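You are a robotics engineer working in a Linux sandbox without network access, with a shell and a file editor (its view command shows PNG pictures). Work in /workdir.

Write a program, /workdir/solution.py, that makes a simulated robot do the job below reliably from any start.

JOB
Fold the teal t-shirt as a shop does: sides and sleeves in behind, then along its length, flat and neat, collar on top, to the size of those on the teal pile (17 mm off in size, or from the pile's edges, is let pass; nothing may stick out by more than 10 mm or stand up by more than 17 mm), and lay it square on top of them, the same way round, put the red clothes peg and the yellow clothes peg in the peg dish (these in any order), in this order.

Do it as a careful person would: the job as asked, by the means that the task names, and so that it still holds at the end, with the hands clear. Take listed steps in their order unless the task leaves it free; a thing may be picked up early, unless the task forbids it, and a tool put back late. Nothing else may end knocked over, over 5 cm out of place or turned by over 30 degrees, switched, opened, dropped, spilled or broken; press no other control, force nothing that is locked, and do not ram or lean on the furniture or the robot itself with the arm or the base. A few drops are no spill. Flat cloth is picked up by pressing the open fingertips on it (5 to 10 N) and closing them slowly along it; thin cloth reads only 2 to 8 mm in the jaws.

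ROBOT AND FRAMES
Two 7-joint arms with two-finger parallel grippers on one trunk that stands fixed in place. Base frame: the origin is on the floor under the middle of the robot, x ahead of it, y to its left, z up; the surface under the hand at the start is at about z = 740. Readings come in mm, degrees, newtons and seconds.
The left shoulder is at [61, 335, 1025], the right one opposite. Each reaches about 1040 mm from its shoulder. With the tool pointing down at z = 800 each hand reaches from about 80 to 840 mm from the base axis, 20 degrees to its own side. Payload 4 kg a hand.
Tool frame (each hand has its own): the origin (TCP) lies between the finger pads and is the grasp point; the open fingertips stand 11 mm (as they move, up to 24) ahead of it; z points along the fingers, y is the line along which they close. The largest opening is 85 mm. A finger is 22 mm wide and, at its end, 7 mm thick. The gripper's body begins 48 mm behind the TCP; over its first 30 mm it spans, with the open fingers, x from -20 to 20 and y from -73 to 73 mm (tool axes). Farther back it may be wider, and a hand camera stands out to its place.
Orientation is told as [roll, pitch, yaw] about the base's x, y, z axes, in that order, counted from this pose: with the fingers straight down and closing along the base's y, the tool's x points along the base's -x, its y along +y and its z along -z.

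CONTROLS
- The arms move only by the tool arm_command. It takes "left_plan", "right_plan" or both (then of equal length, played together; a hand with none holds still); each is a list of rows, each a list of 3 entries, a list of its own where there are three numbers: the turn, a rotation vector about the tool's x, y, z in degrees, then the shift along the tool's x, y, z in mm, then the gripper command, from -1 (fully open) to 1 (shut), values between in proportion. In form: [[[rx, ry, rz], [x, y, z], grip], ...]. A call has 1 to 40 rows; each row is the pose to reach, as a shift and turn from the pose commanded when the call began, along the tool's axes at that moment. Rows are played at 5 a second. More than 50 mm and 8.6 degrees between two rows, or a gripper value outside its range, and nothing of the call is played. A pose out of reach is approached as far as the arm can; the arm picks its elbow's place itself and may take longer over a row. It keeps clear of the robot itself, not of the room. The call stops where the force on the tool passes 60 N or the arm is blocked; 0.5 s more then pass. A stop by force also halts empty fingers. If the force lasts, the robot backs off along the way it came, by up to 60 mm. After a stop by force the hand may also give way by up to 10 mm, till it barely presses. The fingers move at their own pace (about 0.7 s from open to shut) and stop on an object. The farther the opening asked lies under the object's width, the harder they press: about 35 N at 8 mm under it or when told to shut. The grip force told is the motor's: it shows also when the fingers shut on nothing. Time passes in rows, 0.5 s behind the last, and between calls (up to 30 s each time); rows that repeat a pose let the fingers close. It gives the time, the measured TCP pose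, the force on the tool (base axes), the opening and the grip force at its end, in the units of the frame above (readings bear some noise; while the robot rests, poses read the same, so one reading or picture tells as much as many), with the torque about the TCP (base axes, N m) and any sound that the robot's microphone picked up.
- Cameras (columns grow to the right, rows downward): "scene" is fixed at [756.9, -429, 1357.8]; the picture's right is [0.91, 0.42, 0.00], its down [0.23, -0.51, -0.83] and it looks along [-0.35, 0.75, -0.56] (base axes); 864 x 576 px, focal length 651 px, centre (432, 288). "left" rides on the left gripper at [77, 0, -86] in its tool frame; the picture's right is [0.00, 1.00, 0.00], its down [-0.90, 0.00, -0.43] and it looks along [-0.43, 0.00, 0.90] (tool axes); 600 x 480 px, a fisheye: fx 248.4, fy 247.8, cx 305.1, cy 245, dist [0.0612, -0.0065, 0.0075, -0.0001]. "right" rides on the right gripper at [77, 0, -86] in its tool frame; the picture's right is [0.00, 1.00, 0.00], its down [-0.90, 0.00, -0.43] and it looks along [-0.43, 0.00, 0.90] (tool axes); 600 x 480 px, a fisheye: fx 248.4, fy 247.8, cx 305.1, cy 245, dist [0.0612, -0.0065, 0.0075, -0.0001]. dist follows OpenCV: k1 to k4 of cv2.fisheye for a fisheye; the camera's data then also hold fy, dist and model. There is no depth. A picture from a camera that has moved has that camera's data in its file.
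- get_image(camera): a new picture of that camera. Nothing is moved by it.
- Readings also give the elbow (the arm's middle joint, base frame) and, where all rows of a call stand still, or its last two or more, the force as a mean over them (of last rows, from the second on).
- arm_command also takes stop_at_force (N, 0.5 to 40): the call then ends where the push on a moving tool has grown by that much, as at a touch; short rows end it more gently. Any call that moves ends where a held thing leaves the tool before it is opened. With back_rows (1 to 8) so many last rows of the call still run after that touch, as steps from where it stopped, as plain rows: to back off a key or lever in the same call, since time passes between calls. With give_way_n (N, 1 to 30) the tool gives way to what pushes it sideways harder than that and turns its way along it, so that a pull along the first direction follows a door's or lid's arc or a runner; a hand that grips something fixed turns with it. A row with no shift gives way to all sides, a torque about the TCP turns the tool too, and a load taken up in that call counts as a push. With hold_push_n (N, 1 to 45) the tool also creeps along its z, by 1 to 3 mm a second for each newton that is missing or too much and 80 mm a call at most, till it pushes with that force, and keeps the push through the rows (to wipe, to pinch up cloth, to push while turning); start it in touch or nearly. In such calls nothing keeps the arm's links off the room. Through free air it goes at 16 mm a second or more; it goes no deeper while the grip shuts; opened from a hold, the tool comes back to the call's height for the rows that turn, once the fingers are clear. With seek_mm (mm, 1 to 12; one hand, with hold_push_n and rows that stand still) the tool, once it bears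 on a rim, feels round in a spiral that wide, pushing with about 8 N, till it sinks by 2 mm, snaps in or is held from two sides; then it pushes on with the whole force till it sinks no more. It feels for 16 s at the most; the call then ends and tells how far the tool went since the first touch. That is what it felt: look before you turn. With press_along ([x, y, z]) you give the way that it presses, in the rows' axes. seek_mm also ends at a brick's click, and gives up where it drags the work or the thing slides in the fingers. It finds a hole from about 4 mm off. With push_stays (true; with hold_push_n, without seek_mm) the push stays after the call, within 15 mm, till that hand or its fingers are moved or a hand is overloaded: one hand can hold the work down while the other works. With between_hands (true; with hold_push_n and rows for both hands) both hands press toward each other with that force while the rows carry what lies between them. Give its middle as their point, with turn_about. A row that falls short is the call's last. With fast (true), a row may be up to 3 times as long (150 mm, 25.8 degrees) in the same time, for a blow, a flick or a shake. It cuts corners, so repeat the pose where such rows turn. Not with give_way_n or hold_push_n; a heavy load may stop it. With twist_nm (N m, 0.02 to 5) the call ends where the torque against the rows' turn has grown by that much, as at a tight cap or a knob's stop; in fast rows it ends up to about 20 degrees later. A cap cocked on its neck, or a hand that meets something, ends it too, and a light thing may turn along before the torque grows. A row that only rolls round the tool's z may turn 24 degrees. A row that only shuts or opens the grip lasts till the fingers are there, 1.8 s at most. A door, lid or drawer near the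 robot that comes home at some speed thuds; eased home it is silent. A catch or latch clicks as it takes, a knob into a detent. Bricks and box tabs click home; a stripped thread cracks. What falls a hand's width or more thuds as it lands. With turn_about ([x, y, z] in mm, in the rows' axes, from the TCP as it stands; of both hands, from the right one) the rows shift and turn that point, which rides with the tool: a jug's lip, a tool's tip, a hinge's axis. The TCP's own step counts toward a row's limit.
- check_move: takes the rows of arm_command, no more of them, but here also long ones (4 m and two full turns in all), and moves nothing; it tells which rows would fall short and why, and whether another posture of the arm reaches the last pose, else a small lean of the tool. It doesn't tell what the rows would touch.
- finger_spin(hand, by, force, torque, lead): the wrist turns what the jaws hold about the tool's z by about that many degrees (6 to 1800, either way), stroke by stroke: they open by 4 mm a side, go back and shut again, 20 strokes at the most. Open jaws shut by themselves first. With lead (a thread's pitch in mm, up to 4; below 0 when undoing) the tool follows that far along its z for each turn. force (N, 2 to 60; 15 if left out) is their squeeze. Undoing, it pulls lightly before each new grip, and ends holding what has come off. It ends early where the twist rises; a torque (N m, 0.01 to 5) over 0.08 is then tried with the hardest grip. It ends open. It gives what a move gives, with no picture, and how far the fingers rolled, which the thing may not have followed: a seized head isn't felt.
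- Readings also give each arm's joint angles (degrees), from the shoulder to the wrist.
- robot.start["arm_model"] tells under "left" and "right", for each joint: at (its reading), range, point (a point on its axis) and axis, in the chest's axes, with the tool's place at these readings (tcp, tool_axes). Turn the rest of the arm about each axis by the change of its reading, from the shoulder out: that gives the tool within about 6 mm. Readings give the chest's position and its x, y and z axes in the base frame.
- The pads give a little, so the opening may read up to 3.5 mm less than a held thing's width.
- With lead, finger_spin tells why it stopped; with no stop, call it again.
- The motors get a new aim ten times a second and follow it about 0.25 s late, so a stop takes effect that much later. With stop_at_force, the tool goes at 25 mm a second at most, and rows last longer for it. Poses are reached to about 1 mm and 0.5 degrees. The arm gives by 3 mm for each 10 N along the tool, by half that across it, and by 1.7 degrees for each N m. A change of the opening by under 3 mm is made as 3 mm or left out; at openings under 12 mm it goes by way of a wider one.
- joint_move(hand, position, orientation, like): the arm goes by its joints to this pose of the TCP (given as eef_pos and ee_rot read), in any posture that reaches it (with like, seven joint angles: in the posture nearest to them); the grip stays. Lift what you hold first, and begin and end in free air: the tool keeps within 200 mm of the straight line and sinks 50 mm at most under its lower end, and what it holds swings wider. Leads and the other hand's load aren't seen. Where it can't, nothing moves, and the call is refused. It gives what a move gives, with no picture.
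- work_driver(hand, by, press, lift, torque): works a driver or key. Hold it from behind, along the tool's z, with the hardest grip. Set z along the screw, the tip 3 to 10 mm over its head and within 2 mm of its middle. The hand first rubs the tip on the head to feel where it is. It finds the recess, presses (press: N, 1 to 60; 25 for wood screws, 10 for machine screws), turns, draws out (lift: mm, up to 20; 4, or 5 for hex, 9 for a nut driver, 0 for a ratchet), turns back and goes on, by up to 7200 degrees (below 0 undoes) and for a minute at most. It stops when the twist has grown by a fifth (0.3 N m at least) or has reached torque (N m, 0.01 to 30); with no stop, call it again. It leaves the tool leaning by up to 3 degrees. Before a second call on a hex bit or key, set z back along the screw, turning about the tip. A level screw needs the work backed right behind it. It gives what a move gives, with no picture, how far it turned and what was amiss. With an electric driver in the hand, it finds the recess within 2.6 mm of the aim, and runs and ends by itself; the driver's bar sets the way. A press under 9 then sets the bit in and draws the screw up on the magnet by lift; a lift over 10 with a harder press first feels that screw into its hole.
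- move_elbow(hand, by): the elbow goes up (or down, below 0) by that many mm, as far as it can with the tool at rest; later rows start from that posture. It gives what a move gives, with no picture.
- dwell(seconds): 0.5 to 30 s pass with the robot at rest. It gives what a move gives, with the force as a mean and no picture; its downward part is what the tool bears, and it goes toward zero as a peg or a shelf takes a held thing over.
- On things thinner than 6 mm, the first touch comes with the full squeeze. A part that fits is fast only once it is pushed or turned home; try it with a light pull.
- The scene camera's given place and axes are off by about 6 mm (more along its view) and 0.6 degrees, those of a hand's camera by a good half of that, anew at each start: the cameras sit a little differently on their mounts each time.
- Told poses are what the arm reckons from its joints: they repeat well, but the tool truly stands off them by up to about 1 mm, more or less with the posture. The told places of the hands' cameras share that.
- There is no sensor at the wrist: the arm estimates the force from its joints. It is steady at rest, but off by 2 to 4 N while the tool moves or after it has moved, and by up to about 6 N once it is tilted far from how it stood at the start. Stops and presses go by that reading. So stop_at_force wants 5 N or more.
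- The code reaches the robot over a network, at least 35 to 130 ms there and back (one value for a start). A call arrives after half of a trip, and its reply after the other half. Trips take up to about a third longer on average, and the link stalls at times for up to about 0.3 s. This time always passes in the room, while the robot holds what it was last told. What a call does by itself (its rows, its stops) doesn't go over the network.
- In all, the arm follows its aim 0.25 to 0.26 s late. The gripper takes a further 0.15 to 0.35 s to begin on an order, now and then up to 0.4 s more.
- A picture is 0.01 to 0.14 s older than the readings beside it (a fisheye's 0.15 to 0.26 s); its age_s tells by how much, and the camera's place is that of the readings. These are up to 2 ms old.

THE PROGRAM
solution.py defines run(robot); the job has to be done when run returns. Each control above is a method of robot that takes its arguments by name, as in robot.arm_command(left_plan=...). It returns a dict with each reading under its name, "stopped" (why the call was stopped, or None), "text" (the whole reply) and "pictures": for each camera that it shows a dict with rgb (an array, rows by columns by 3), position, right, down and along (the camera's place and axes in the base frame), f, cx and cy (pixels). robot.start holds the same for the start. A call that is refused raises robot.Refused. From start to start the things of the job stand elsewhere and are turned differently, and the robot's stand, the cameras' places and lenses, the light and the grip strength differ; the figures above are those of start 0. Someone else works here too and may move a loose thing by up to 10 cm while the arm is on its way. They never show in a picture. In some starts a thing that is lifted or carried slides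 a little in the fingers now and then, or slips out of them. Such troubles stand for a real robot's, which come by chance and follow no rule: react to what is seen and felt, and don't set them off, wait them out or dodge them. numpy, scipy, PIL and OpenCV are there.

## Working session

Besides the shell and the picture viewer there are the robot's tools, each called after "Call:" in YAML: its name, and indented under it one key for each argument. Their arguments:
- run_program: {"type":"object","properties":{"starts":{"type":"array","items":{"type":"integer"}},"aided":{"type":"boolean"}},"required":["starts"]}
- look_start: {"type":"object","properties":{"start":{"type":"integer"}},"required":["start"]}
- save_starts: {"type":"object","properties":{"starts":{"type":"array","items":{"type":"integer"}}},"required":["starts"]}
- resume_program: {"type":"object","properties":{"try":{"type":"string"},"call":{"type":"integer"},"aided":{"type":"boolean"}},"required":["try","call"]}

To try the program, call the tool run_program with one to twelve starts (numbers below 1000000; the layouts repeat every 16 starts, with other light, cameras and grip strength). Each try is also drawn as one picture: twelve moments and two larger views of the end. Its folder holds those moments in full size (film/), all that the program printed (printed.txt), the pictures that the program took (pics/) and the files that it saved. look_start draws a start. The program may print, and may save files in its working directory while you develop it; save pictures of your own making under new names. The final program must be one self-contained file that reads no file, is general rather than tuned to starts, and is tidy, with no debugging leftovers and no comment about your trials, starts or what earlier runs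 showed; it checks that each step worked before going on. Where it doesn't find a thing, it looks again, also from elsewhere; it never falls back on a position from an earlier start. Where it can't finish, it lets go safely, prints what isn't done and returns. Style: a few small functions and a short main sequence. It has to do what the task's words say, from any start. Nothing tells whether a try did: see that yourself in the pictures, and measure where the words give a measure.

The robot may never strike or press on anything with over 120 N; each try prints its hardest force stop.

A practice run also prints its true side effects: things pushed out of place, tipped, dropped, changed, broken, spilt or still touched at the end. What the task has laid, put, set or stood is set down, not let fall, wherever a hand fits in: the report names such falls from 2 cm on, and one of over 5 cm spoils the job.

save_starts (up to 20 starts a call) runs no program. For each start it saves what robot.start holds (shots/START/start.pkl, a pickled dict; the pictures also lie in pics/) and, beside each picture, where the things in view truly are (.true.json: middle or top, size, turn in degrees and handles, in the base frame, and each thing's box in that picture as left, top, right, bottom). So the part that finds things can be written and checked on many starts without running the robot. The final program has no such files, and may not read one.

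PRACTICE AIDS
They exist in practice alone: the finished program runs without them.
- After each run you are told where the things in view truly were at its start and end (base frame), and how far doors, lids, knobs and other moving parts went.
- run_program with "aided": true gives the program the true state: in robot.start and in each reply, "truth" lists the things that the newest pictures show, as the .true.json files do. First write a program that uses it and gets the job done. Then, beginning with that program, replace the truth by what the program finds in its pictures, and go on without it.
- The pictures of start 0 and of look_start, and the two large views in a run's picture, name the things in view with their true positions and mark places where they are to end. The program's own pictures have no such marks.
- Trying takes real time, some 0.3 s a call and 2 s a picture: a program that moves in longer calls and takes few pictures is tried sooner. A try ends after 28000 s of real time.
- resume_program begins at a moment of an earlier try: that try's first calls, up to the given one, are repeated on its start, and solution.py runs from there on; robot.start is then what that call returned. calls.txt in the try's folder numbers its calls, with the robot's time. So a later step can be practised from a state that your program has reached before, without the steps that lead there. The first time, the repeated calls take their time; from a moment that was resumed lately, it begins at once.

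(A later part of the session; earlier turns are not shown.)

View /workdir/pics/m.png

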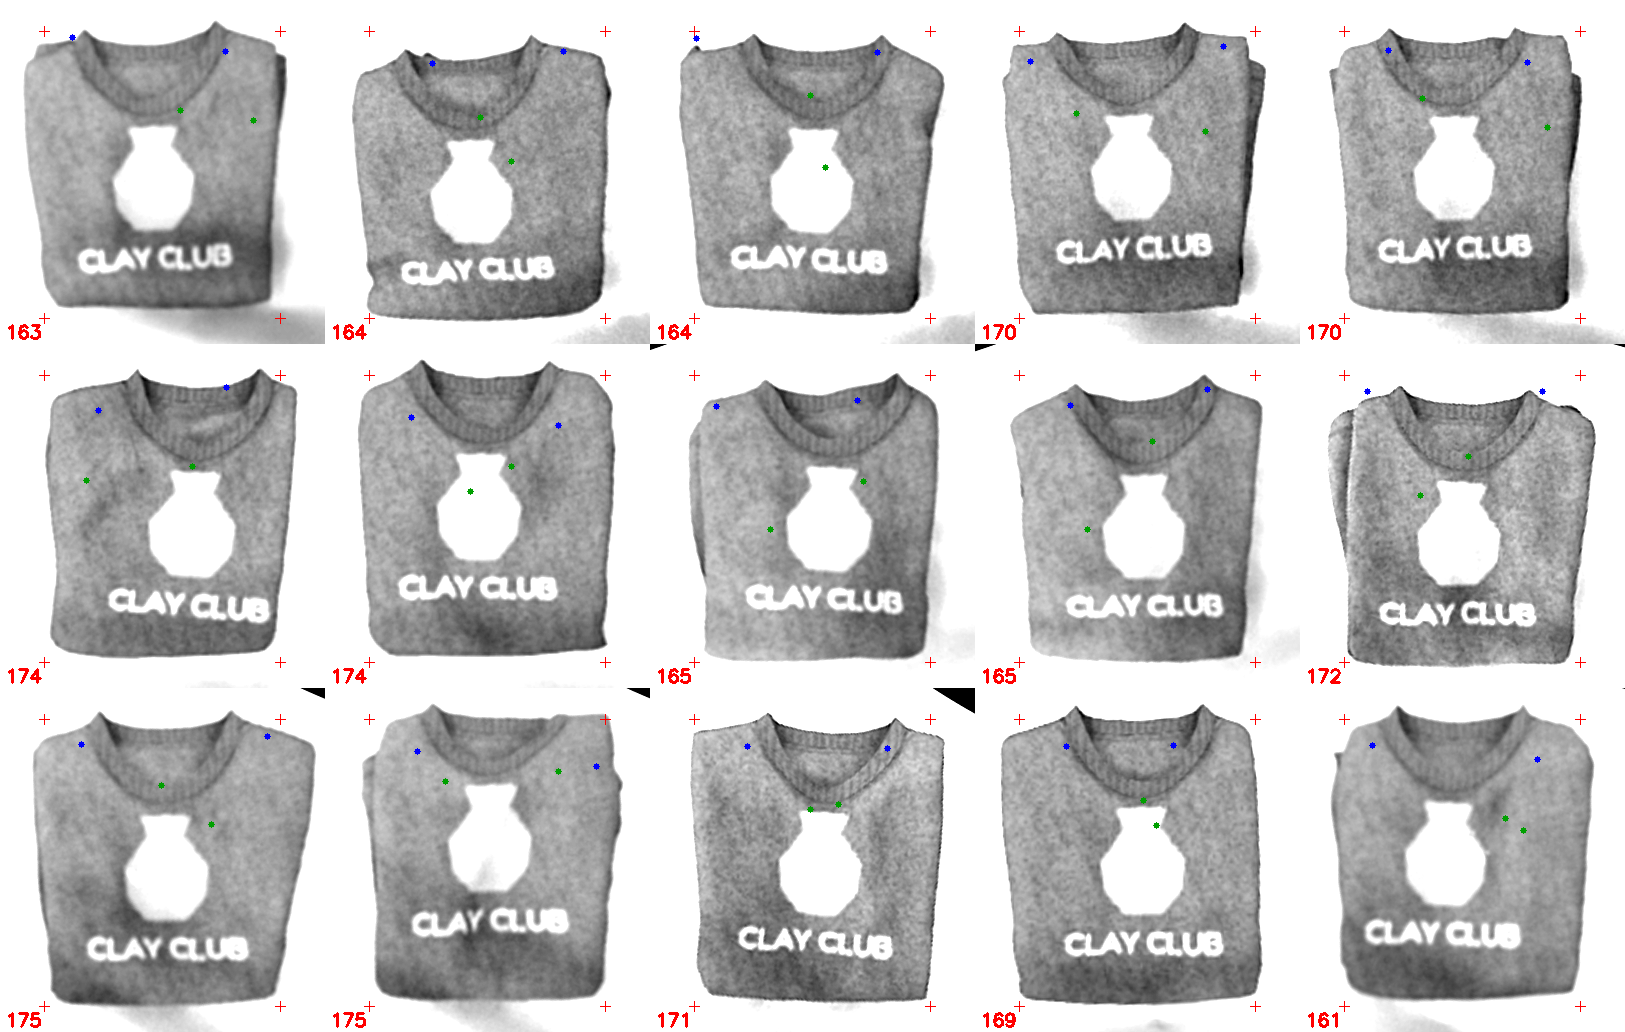

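```bash
cd /workdir; python dev/q4.py 036 48,49,50,51,52,53,54,55,56,60,61 | grep -v '^ *~*$' | sed 's/print.*turn//' | cut -c1-200; grep -h variant runs/036_start{48,49,50,51,52,53,54,55,56,60,61}/log.txt | tr '\n' ' '; echo; python dev/q4.py 046 146,115,116,154,158,133,108,111,151 | grep -v '^ *~*$' | sed 's/print.*turn//' | cut -c1-200; ls runs | grep -E '^03[5-9]|^04[0-3]' | tr '\n' ' '
```

```text
48 BtttBtH[S 436:[388,212,158]  436:[160,168,154] L 212:[168,174,175] P True  -1.0 a [-116,118] [173,172,179,184,174] top 839.0
49 BttHHH[S 436:[414,224,160]  438:[168,152,136] L 210:[173,175,174] ~P True  -5.0 a [-110,123] [173,180,192,201,204] top 832.0
50 BtH[S 430:[384,220,162]  429:[166,164,154] L 211:[170,170,174] P True  -2.9 a [-111,117] [172,176,189,201,199] top 833.0
51 BtttBtH[S 439:[388,232,153]  435:[176,182,152] L 209:[174,182,190] ~P True  2.4 a [-111,119] [186,184,193,205,202] top 835.0
52 BttHHHs[S 431:[390,217,165]  429:[179,179,155] L 212:[179,185,178] P True  2.6 a [-114,119] [178,184,193,209,198] top 838.0
53 BtH[S 447:[377,208,175]  441:[168,174,173] L 220:[180,184,185] P True  1.3 a [-116,113] [180,182,190,200,197] top 834.0
54 BtHHHs[S 430:[368,206,152]  428:[176,176,149] L 212:[177,183,184] P True  3.2 a [-117,113] [187,188,196,202,188] top 834.0
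55 BtH[S 438:[380,220,166]  436:[162,172,166] L 222:[182,184,182] P True  4.5 a [-117,113] [173,183,193,204,205] top 832.0
56 BttH[S 432:[381,210,170]  427:[165,166,166] L 215:[178,181,176] P True  -1.0 a [-114,115] [172,179,185,189,178] top 833.0
60 BttHHH[S 427:[378,196,144]  429:[180,150,134] L 215:[187,181,178] P True  4.9 a [-116,114] [183,194,203,202,198] top 835.0
61 BtHHHs[S 423:[370,197,155]  424:[167,157,145] L 217:[171,172,169] P True  0.5 a [-110,115] [168,176,184,185,182] top 837.0
## variant [-55, 22] ## variant [-30, 15] ## variant [-30, 15] ## variant [-30, 15] ## variant [-30, 15] ## variant [-40, 0] ## variant [-40, 0] ## variant [-30, 15] ## variant [-55, 22] ## variant [-55, 22] ## variant [-55, 22] 
146 BtH[S 432:[170,168,156] L 217:[172,174,176] P True  -0.7 a [-115,119] [178,180,187,193,186] top 832.0
115 BttH[S 437:[168,176,174] L 222:[190,190,187] ~P True  0.4 a [-112,111] [181,184,202,218,213] top 833.0
116 BtHHH[S 439:[184,188,181] L 216:[200,207,203] P True  1.2 a [-115,121] [195,196,204,203,202] top 834.0
154 BttH[S 434:[170,176,169] L 214:[180,185,184] ~P True  2.3 a [-110,120] [179,179,187,200,202] top 831.0
158 BttHHHs[S 438:[192,188,170] L 217:[205,202,195] ~P True  2.9 a [-113,127] [195,198,210,219,206] top 835.0
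133 BtH[S 439:[175,183,179] L 211:[188,189,184] P True  1.4 a [-117,112] [182,178,183,187,178] top 835.0
108 BttH !(carry: the cloth was lost or an arm) BHHs[S 435:[170,173,160] L 210:[173,181,180] P False  -8.6 a [-127,121] [178,201,210,216,215] top 837.0
111 BttHHH[S 438:[187,184,168] L 216:[198,197,192] P False  5.1 a [-111,128] [185,193,207,217,225] top 837.0
151 BtH[S 438:[176,178,178] L 218:[190,190,188] P True  2.5 a [-116,117] [183,181,187,189,188] top 831.0
035_start32 035_start33 035_start34 035_start35 035_start36 035_start37 035_start38 035_start39 035_start43 035_start44 035_start46 035_start47 036_start48 036_start49 036_start50 036_start51 036_start52 036_start53 036_start54 036_start55 036_start56 036_start59 036_start60 036_start61 037_start55 038_start55 039_start55 040_start55 
```

```bash
cd /workdir; for k in 172 163 162 161; do echo == $k; grep -E '^## (flat|hem|smooth|take_off)' runs/047_start$k/log.txt | sed 's/, /,/g' | cut -c4-130 | awk '/^hem/{printf "\n%s ", $0; next} {printf "| %s ", $0}'; echo; done; python - <<'E'
import cv2,glob,numpy as np
rows=[]
for k in (172,163):
    ims=[cv2.resize(cv2.imread(f)[60:380,60:380],(230,230),interpolation=cv2.INTER_AREA) for f in sorted(glob.glob(f'/workdir/runs/047_start{k}/dbg_*.png'))[-14:]]
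    rows+=[np.hstack(ims[i:i+7]) for i in range(0,len(ims),7)]
cv2.imwrite('/workdir/pics/m.png',np.vstack(rows))
E
```

```text
== 172

hem [645,-146] 357 
hem [743,-125] 0 
hem [561,23] 86 
hem [749,-127] 4 | flat False length 415 body [[-158,151],[-153,160],[-146,186]] neck [-48,80] chest [-177,221] | smooth_hem t=274 call 103 06:41 
hem [824,-138] 9 
hem [739,-128] 0 | flat True length 434 body [[-157,157],[-157,159],[-157,159]] neck [-83,75] chest [-197,205] | take_off_pile t=463 call 163 06:57 
hem [651,-183] 357 
hem [737,-121] 0 | flat False length 436 body [[-146,148],[-154,150],[-160,152]] neck [-68,66] chest [-214,186] 
hem [747,-125] -2 | flat False length 427 body [[-144,147],[-150,152],[-154,150]] neck [-69,69] chest [-196,187] 
hem [743,-121] -2 | flat False length 422 body [[-139,145],[-151,143],[-159,141]] neck [-96,52] chest [-190,170] 
hem [752,-122] 2 | flat False length 421 body [[-154,148],[-150,160],[-148,160]] neck [-77,83] chest [-166,194] | smooth_hem t=718 call 243 07:25 
hem [753,-122] 2 | flat False length 421 body [[-154,148],[-150,160],[-148,160]] neck [-79,81] chest [-168,194] 
hem [743,-124] 0 | flat False length 418 body [[-157,153],[-151,159],[-147,159]] neck [-73,73] chest [-169,197] | smooth_hem t=773 call 258 07:28 
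hem [755,-124] 4 | flat False length 418 body [[-158,150],[-152,160],[-143,167]] neck [-67,77] chest [-162,209] 
hem [760,-112] -6 | flat False length 420 body [[-158,153],[-155,156],[-155,152]] neck [-83,68] chest [-194,180] | smooth_hem t=826 call 273 07:30 
hem [761,-112] -6 
== 163

hem [674,-30] 356 
hem [753,12] 2 
hem [559,-141] -92 
hem [562,-110] 268 
hem [761,1] -3 | flat False length 413 body [[-150,149],[-144,149],[-136,164]] neck [-34,20] chest [-209,201] | smooth_hem t=364 call 134 06:49 
hem [788,-9] -10 
hem [747,1] 0 | flat False length 436 body [[-149,151],[-143,147],[-145,143]] neck [-77,49] chest [-195,175] 
hem [751,-4] 0 | flat True length 434 body [[-156,158],[-158,158],[-158,158]] neck [-80,68] chest [-200,196] | take_off_pile t=631 call 225 07:11 
hem [331,20] 190 
hem [659,16] 2 
hem [749,1] 0 
hem [564,-140] -90 
hem [743,8] -3 
== 162

hem [643,80] 6 
hem [755,41] 0 | flat True length 436 body [[-160,158],[-156,160],[-156,162]] neck [-70,76] chest [-194,218] | take_off_pile t=256 call 92 06:40 
hem [659,27] 358 
hem [755,47] 0 
hem [572,-103] -90 
hem [747,43] 2 | flat False length 404 body [[-151,150],[-155,156],[-158,156]] neck [-70,62] chest [-230,234] | smooth_hem t=676 call 229 07:30 
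hem [761,49] 3 | flat False length 419 body [[-156,154],[-153,158],[-155,157]] neck [-62,66] chest [-229,235] 
hem [755,49] 0 | flat True length 430 body [[-154,150],[-152,156],[-150,158]] neck [-64,68] chest [-186,194] | take_off_pile t=855 call 287 07:41 
== 161

hem [418,-160] 182 
hem [721,-170] 358 
hem [812,-163] -2 
hem [646,-12] 86 
hem [821,-168] 4 | flat False length 412 body [[-150,151],[-154,155],[-153,155]] neck [-71,61] chest [-189,225] | smooth_hem t=401 call 143 06:55 
hem [846,-164] 4 | flat True length 434 body [[-152,153],[-156,156],[-154,157]] neck [-73,64] chest [-189,227] | take_off_pile t=599 call 212 07:11 
hem [717,-129] 9 
hem [817,-164] -2 
hem [632,-8] 88 
hem [839,-168] 3 | flat True length 428 body [[-151,153],[-155,156],[-156,158]] neck [-60,73] chest [-239,211] | take_off_pile t=995 call 326 07:45 
```

View /workdir/pics/m.png

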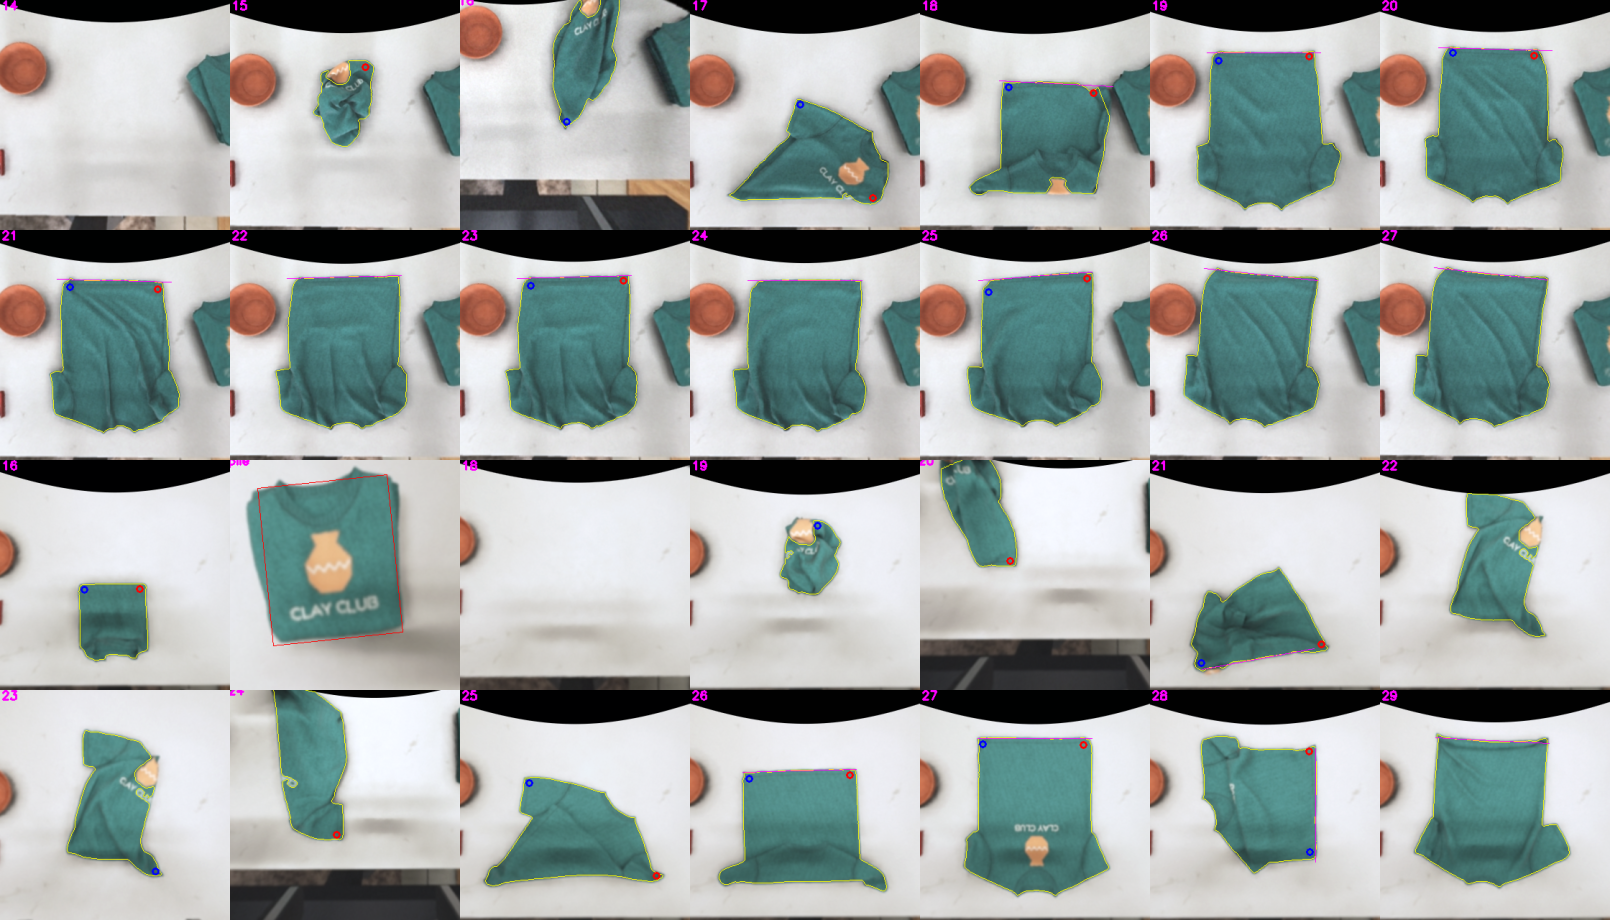

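```bash
cd /workdir; python - <<'E'
import cv2,glob,numpy as np
fs=sorted(glob.glob('/workdir/runs/047_start164/dbg_*.png'))
ims=[]
for f in fs:
    im=cv2.imread(f)
    ims.append(cv2.resize(im[50:390,20:360],(170,170),interpolation=cv2.INTER_AREA))
while len(ims)%10: ims.append(ims[0]*0)
cv2.imwrite('/workdir/pics/m.png',np.vstack([np.hstack(ims[i:i+10]) for i in range(0,len(ims),10)]))
E
grep -n -E '^## (room|pick|in dish|put_peg)|>' runs/047_start164/log.txt | cut -c1-170; tail -42 runs/047_start164/log.txt | grep ' L ' | cut -c1-100
```

```text
10:     > stopped in row 2 (right hand): the force on the tool changed by as much as was asked; the commanded pose now lies on the row's line, as far along as the tool go
19:## room near 240 left 440 pile [444.5, -519.8, -12.9, 219.8, 181.0, 800.1] dish [600, 227, 68] hem [750, -55, 0] cam [1.5, 2.7, -2.7]
22:## pick_peg t=38 call 26 06:12
35:## pick_peg t=58 call 42 06:13
158:     > left hand out of reach, approached as far as the arm can: row 4 (row 4: joint 4 at its end (1 is at the shoulder); short by 8.0 mm and 0.0 degrees)
336:     > left hand out of reach, approached as far as the arm can: row 4 (row 4: joint 4 at its end (1 is at the shoulder); short by 8.0 mm and 0.0 degrees)
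423:## put_peg_in_dish t=737 call 264 07:28
424:## pick_peg t=737 call 264 07:28
437:## in dish red True
438:## put_peg_in_dish t=758 call 281 07:29
439:## pick_peg t=758 call 281 07:29
451:## in dish yellow True
  722.2 L n25 [440, 480, 1020, 180, 0, 0, 30, -11] err 1.2 w 30.4 F [0, -3, -1] j [16, 20, 53, 90, -
  736.3 L n3 [440, 480, 1070, 180, 0, 0, 60, -11] err 1.3 w 60.4 F [1, -2, 0] j [16, 18, 53, 83, -14
  741.5 L n7 [460, 220, 1130, 180, 0, 0, 85, -11] err 0.9 w 85.2 F [2, -2, -1] j [47, 18, 48, 72, -1
  744.5 L n10 [416, 284, 850, 179, 0, 0, 85, -11] err 2.2 w 85.2 F [1, -3, 0] j [36, 27, 40, 118, -2
  746.0 L n3 [459, 283, 764, 179, 0, 0, 46, -11] err 1.6 w 46.4 F [0, -1, 0] j [29, 40, 32, 113, -34
  747.6 L n1 [459, 283, 743, 179, 0, 0, 46, -11] err 2.1 w 46.4 F [0, -2, 1] j [27, 42, 30, 114, -36
  749.0 L n1 [459, 283, 743, 179, 0, 0, 0, -11] err 1.2 w 16.1 F [1, -2, 0] j [27, 42, 30, 114, -36,
  749.8 L n1 [459, 283, 761, 179, 0, 0, 0, -11] err 1.4 w 16.1 F [1, -3, -2] j [28, 39, 32, 113, -34
  751.4 L n5 [500, 227, 870, 180, 0, 0, 0, -11] err 1.9 w 16.1 F [-1, -2, -1] j [40, 34, 42, 98, -26
  753.1 L n4 [608, 241, 774, 180, 0, 0, 0, -11] err 1.8 w 16.1 F [0, -2, 1] j [28, 53, 36, 80, -33, 
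  754.5 L n1 [608, 241, 753, 180, 0, 0, 0, -11] err 1.4 w 16.1 F [1, -1, 3] j [27, 54, 34, 81, -34, 
  756.1 L n3 [608, 241, 823, 180, 0, 0, 29, -11] err 1.6 w 29.5 F [0, -3, -1] j [28, 49, 36, 78, -30
  757.5 L n4 [508, 256, 870, 180, 0, 0, 85, -11] err 1.4 w 85.2 F [2, 0, -2] j [34, 35, 39, 99, -26,
  759.8 L n7 [460, 220, 1130, 180, 0, 0, 85, -11] err 1.4 w 85.2 F [0, -1, -1] j [46, 18, 47, 72, -1
  762.8 L n10 [326, 356, 850, 179, 0, 0, 85, -11] err 1.4 w 85.2 F [-1, -3, 0] j [30, 17, 44, 133, -
  764.2 L n3 [370, 353, 764, 180, 0, 0, 46, -11] err 2.0 w 46.4 F [1, -4, -1] j [18, 32, 30, 130, -3
  765.6 L n1 [370, 353, 743, 180, 0, 0, 46, -11] err 1.8 w 46.4 F [1, -2, 0] j [14, 35, 26, 131, -42
  767.0 L n1 [370, 353, 743, 180, 0, 0, 0, -11] err 1.5 w 16.1 F [1, -2, -2] j [15, 35, 26, 131, -42
  767.7 L n1 [370, 353, 761, 180, 0, 0, 0, -11] err 1.9 w 16.1 F [1, -3, -2] j [18, 32, 30, 130, -38
  770.0 L n8 [508, 257, 870, 180, 0, 0, 0, -11] err 1.4 w 16.1 F [0, -2, -1] j [36, 34, 42, 97, -26,
  772.3 L n4 [608, 272, 774, 180, 0, 0, 0, -11] err 1.7 w 15.6 F [1, -1, 0] j [25, 53, 37, 81, -34, 
  773.7 L n1 [608, 272, 753, 180, 0, 0, 0, -11] err 2.6 w 15.6 F [-2, -2, 4] j [25, 54, 36, 82, -35,
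  776.7 L n3 [608, 272, 823, 180, 0, 0, 29, -11] err 2.2 w 28.3 F [1, -2, -1] j [25, 49, 37, 78, -31
  778.9 L n4 [508, 257, 870, 180, 0, 0, 85, -11] err 1.0 w 84.8 F [1, -3, 1] j [35, 36, 40, 98, -27,
  781.7 L n10 [440, 480, 1020, 180, 0, 0, 85, -11] err 1.1 w 84.8 F [0, -1, -1] j [14, 20, 50, 91, -
```

View /workdir/pics/m.png

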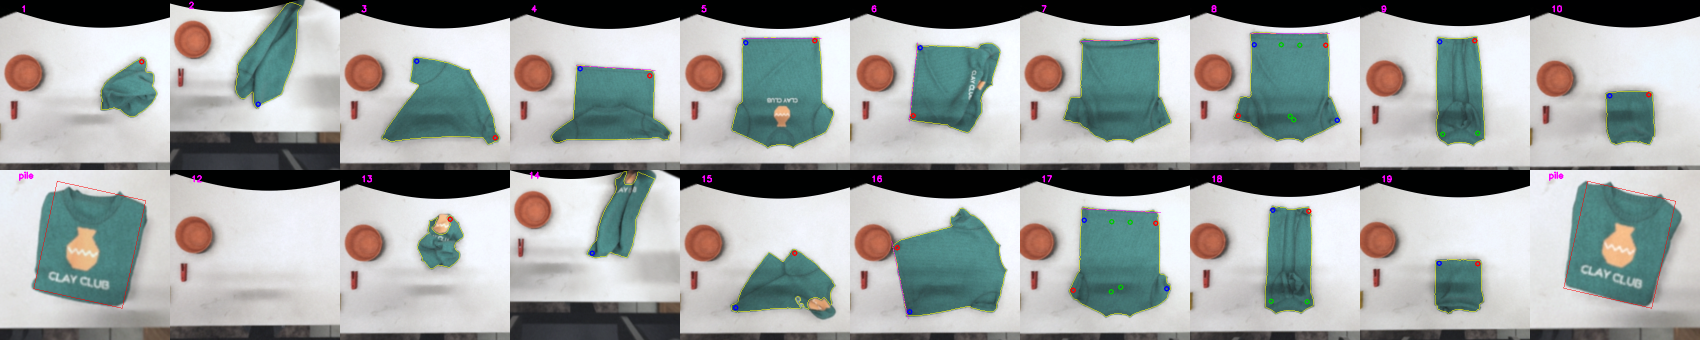

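```bash
cd /workdir; wc -l dev/p/*; cat dev/build.sh; cat dev/p/0head* dev/p/1arms*
```

```text
   49 dev/p/0head.py
  198 dev/p/1arms.py
  221 dev/p/2see.py
   94 dev/p/3room.py
  131 dev/p/4cloth.py
  118 dev/p/5spread.py
  197 dev/p/6fold.py
   84 dev/p/7pegs.py
   27 dev/p/8main.py
 1119 total
#!/bin/sh
cd /workdir; if [ -n "$1" ]; then cat dev/p/*.py dev/hooks.py dev/$1.py > solution.py; else cat dev/p/*.py > solution.py; fi; python -m py_compile solution.py
"""Fold the teal t-shirt, lay it on the teal pile, then put the red and the yellow peg in the dish.

Lengths are in mm and angles in degrees, in the robot's base frame.
"""
from collections import namedtuple
from contextlib import suppress

import cv2
import numpy as np
from scipy.optimize import least_squares
from scipy.spatial.transform import Rotation

TABLE = 740.0
HANDS = ("left", "right")
SIDE = {"left": 1, "right": -1}


class Trouble(Exception):
    """A step did not work out."""


def unit(heading):
    return np.stack([np.cos(np.radians(heading)), np.sin(np.radians(heading))], -1)


def heading_of(v):
    return np.degrees(np.arctan2(v[1], v[0]))


def wrapped(angle, period=360):
    return (angle + period / 2) % period - period / 2


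def size(v):
    return np.linalg.norm(v, axis=-1)


class Frame:
    """A place and a heading on the table; its own coordinates run ahead and to the left."""

    def __init__(self, origin, heading):
        self.origin, self.heading = np.array(origin, float), heading
        self.ahead, self.left = unit(heading), unit(heading + 90)

    def base(self, points):
        return self.origin + np.asarray(points) @ [self.ahead, self.left]

    def own(self, points):
        return (np.asarray(points) - self.origin) @ np.transpose([self.ahead, self.left])


# ---------------------------------------------------------------- moving the arms

# A hand's pose: the point held at the fingertips, the yaw, the lean of the fingers toward x and y,
# the opening, and where that point lies across the fingers' width.
PLACE, ATTITUDE, LEAN = slice(0, 3), slice(3, 6), slice(4, 6)
Z, YAW, GAP, EDGE = 2, 3, 6, 7
DOWN = np.diag([-1.0, 1.0, -1.0])
SHOULDER = {hand: np.array([60.0, 333.0 * SIDE[hand], 1025.0]) for hand in HANDS}
REST = {hand: np.array([440.0, 480.0 * SIDE[hand], 1020.0]) for hand in HANDS}
REST_JOINTS = [-21, 15, 0, 95, 0, 70, 21]
UPPER_ARM, FOREARM, WRIST_TO_TIP = 421.0, 314.0, 333.0
# Balls that enclose a hand and its camera: back from the fingertips, toward the camera, radius.
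HAND_BALLS = np.array([[55, 0, 22], [115, 0, 48], [190, 0, 48], [260, 0, 48], [333, 0, 52], [112, 85, 30], [190, 75, 30]])
# After them come the balls of the forearm, and three points of the upper arm, which can swing aside.
RADII = np.r_[HAND_BALLS[:, 2], 50, 50, 55, 0, 0, 0]
LEANS = np.array([(x, y) for x in range(-84, 85, 6) for y in range(-84, 85, 6)], float)


def tool_axes(attitude):
    yaw, x, y = np.transpose(attitude)
    lean = Rotation.from_rotvec(np.stack([y, -x, 0 * x], -1), degrees=True)
    return (lean * Rotation.from_rotvec(np.stack([0 * x, 0 * x, yaw], -1), degrees=True)).as_matrix() @ DOWN


def attitude_of(axes, yaw_near):
    lean = unit(heading_of(axes[:, 2])) * np.degrees(np.arccos(np.clip(-axes[2, 2], -1, 1)))
    flat = Rotation.from_rotvec([-lean[1], lean[0], 0], degrees=True).as_matrix() @ axes @ DOWN
    return np.r_[yaw_near + wrapped(heading_of(flat[:, 0]) - yaw_near), lean]


def tcp_of(pose):
    fingertips = np.sqrt(57.5 ** 2 - (pose[GAP] / 2 - 5.5) ** 2) - 33
    return pose[PLACE] - tool_axes(pose[ATTITUDE]) @ [pose[EDGE], 0, fingertips]


def bearing(hand, place):
    return heading_of(np.asarray(place)[:2] - SHOULDER[hand][:2])


def arm_shapes(hand, place, attitudes):
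    """For each attitude: the balls that enclose the arm, and by how much it is beyond its joints' easy range."""
    axes = tool_axes(attitudes)
    balls = place - axes[:, None, :, 2] * HAND_BALLS[:, :1] + axes[:, None, :, 0] * HAND_BALLS[:, 1:2]
    wrist = place - axes[:, :, 2] * WRIST_TO_TIP
    span = size(wrist - SHOULDER[hand])[:, None]
    along = (wrist - SHOULDER[hand]) / span
    up = [0, 0, 1] - along * along[:, 2:]
    bend = np.arccos(np.clip((span ** 2 + FOREARM ** 2 - UPPER_ARM ** 2) / (2 * span * FOREARM), -1, 1))
    up /= size(up)[:, None]
    forearm, under = np.cos(bend) * along - np.sin(bend) * up, -np.sin(bend) * along - np.cos(bend) * up
    wrist_bend, wrist_droop = (np.degrees(np.arccos(np.clip((way * axes[:, :, 2]).sum(1), -1, 1))) for way in (forearm, under))
    strain = np.max([0 * wrist_bend, span[:, 0] - 706, 300 - span[:, 0], 3 * (wrist_bend - 106), 2 * (wrist_droop - 76)], 0)
    elbow = wrist - forearm * FOREARM
    links = [np.linspace(wrist, elbow, 4, axis=1)[:, 1:], np.linspace(elbow, SHOULDER[hand], 5, axis=1)[:, 1:-1]]
    return np.concatenate([balls, *links], 1), strain


class Arms:
    """Both arms, moved by the points at their fingertips; the hands lean as reach and room demand."""

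    def __init__(self, robot):
        self.robot, self.reading, self.pose = robot, robot.start, {}
        self.room, self.camera_offset = None, {hand: np.zeros(3) for hand in HANDS}
        for hand in HANDS:
            roll = SIDE[hand] * self.reading[hand + "_joint angles"][6]
            self.pose[hand] = np.array([0, 0, 0, 180 - roll + bearing(hand, self.reading[hand + "_eef_pos"]), 0, 0, self.opening(hand), 0])
            self.take_reading(hand)

    def opening(self, hand):
        return min(85.0, self.reading[hand + "_grip_width"])

    def holds(self, hand):
        return self.pose[hand][GAP] == 0 and self.opening(hand) > 0.6

    def take_reading(self, hand):
        pose = self.pose[hand]
        axes = Rotation.from_euler("xyz", self.reading[hand + "_ee_rot"], degrees=True).as_matrix() @ DOWN
        pose[ATTITUDE] = attitude_of(axes, pose[YAW])
        pose[PLACE] += self.reading[hand + "_eef_pos"] - tcp_of(pose)

    def play(self, paths, pace=45, **options):
        """Runs through a list of poses for each hand; False if the arms were stopped or fell short."""
        rows, last = [], {hand: self.pose[hand] for hand in paths}
        for poses in zip(*paths.values()):
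            goal = dict(zip(paths, poses))
            steps = max(max(size(tcp_of(goal[h]) - tcp_of(last[h])) / pace, 1,
                            (abs(goal[h][YAW] - last[h][YAW]) + size(goal[h][LEAN] - last[h][LEAN])) / 8.2) for h in paths)
            for t in np.linspace(0, 1, int(np.ceil(steps)) + 1)[1:]:
                rows.append({h: last[h] + (goal[h] - last[h]) * t for h in paths})
            last = goal
        return all(self.send(rows[i:i + 40], **options) for i in range(0, len(rows), 40))

    def send(self, rows, **options):
        plans = {}
        for hand in rows[0]:
            origin, axes = tcp_of(self.pose[hand]), tool_axes(self.pose[hand][ATTITUDE])
            plans[hand + "_plan"] = [[Rotation.from_matrix(axes.T @ tool_axes(row[hand][ATTITUDE])).as_rotvec(degrees=True).tolist(),
                                      (axes.T @ (tcp_of(row[hand]) - origin)).tolist(),
                                      float(np.clip(1 - row[hand][GAP] / 42.5, -1, 1))] for row in rows]
        self.reading = self.robot.arm_command(**plans, **options)
        arrived = not self.reading["stopped"]
        for hand, pose in rows[-1].items():
            arrived &= size(tcp_of(pose) - self.reading[hand + "_eef_pos"]) < 9 + 0.5 * size(self.reading[hand + "_force"])
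        for hand, pose in rows[-1].items():
            if arrived:
                self.pose[hand] = pose.copy()
            else:
                self.pose[hand][YAW] = (self.pose[hand][YAW] + pose[YAW]) / 2
                self.pose[hand][GAP] = max(self.pose[hand][GAP], pose[GAP])
                self.take_reading(hand)
        return arrived

    def choose(self, places, choices):
        """Picks for each hand the cheapest of its (attitudes, costs) that reaches its place and keeps clear."""
        shapes, costs = {}, {}
        for hand in HANDS:
            attitudes, cost = choices.get(hand, (self.pose[hand][None, ATTITUDE], 0))
            shapes[hand], strain = arm_shapes(hand, places.get(hand, self.pose[hand][PLACE]), attitudes)
            free = self.room.distance(shapes[hand]) if self.room else shapes[hand][..., 2] - TABLE
            costs[hand] = cost + 60 * strain ** 2 + 30 * np.maximum(RADII + 6 - free, 0).max(1) ** 2
        best = {hand: np.argmin(costs[hand]) for hand in HANDS}
        for weight in (0.02, 0.1, 0.5, 3, 3):
            for hand, other in (HANDS, HANDS[::-1]):
                apart = size(shapes[hand][:, :, None] - shapes[other][best[other]]) - RADII[:, None] - RADII
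                best[hand] = np.argmin(costs[hand] + weight * np.maximum(95 - apart.min((1, 2)), 0) ** 2)
        return {hand: choices[hand][0][best[hand]] for hand in choices}

    def route(self, ways, attitudes=None, gap=None):
        """Poses along a list of places for each hand, turning evenly toward the wished attitudes."""
        paths = {hand: [] for hand in ways}
        count = len(next(iter(ways.values())))
        for k in range(count):
            choices = {}
            for hand in ways:
                now = self.pose[hand][ATTITUDE]
                wish = now + (np.array((attitudes or {}).get(hand, [now[0], 0, 0])) - now) * (k + 1) / count
                choices[hand] = (wish + np.c_[0 * LEANS[:, 0], LEANS], size(LEANS) ** 2)
            places = {hand: np.array(ways[hand][k], float) for hand in ways}
            for hand, attitude in self.choose(places, choices).items():
                paths[hand].append(np.r_[places[hand], attitude, self.pose[hand][GAP] if gap is None else gap, self.pose[hand][EDGE]])
        return paths

    def move(self, ways, attitudes=None, gap=None, **options):
        return self.play(self.route(ways, attitudes, gap), **options)

    def travel(self, places, attitudes=None, gap=None):
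        """Takes empty hands to their places, high above the things on the table."""
        ways = {}
        for hand, place in places.items():
            start = np.maximum(self.pose[hand][PLACE], [-np.inf, -np.inf, TABLE + 110])
            ways[hand] = np.linspace(start, np.maximum(place, [-np.inf, -np.inf, TABLE + 110]), 4)
        if not (self.move(ways, attitudes, gap) or self.move({hand: way[-1:] for hand, way in ways.items()}, attitudes, gap)):
            raise Trouble("an arm could not get where it had to")

    def shift(self, hands, steps, **options):
        """Steps of (shift, gap) from where the hands are, without turning them."""
        return self.play({hand: [np.r_[self.pose[hand][PLACE] + shift, self.pose[hand][ATTITUDE], gap, self.pose[hand][EDGE]]
                                 for shift, gap in steps] for hand in hands}, **options)

    def rest(self, *hands):
        """Draws hands back to their own sides, out of the other's way and view."""
        for hand in filter(self.twisted, hands):
            self.untwist(hand)
        places = {hand: REST[hand] for hand in hands if size(REST[hand] - self.pose[hand][PLACE]) > 30}
        if places:
            self.travel(places, {hand: [180, 0, 0] for hand in places})

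    def twisted(self, hand):
        """Whether the shoulder or the wrist has turned over, which leaves the joints little range."""
        joints = np.array(self.reading[hand + "_joint angles"])
        return not self.holds(hand) and (np.abs(joints[[0, 2, 4]]).max() > 95 or joints[[1, 5]].min() < 0)

    def untwist(self, hand):
        if self.pose[hand][Z] < REST[hand][Z] - 30:
            self.move({hand: [np.r_[self.pose[hand][:2], REST[hand][Z]]]})
        try:
            self.reading = self.robot.joint_move(hand=hand, position=REST[hand].tolist(), orientation=[0, 0, 180], like=REST_JOINTS)
        except self.robot.Refused:
            return
        self.pose[hand][YAW] = 180
        self.take_reading(hand)

    def only(self, hand):
        """Clears the way for one hand."""
        self.rest(*(other for other in HANDS if other != hand or self.twisted(hand)))
        return hand

    def look(self, hand, spot, height=350, yaw=180):
        """A picture from above a spot."""
        self.travel({hand: np.r_[spot - unit(yaw - 180) * 100, TABLE + height]}, {hand: [yaw, 0, 0]}, None if self.holds(hand) else 85)
        return self.picture(hand)

    def picture(self, hand):
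        picture = dict(self.robot.get_image(camera=hand)["pictures"][hand])
        picture["position"] = picture["position"] + tool_axes(self.pose[hand][ATTITUDE]) @ self.camera_offset[hand]
        return picture
```

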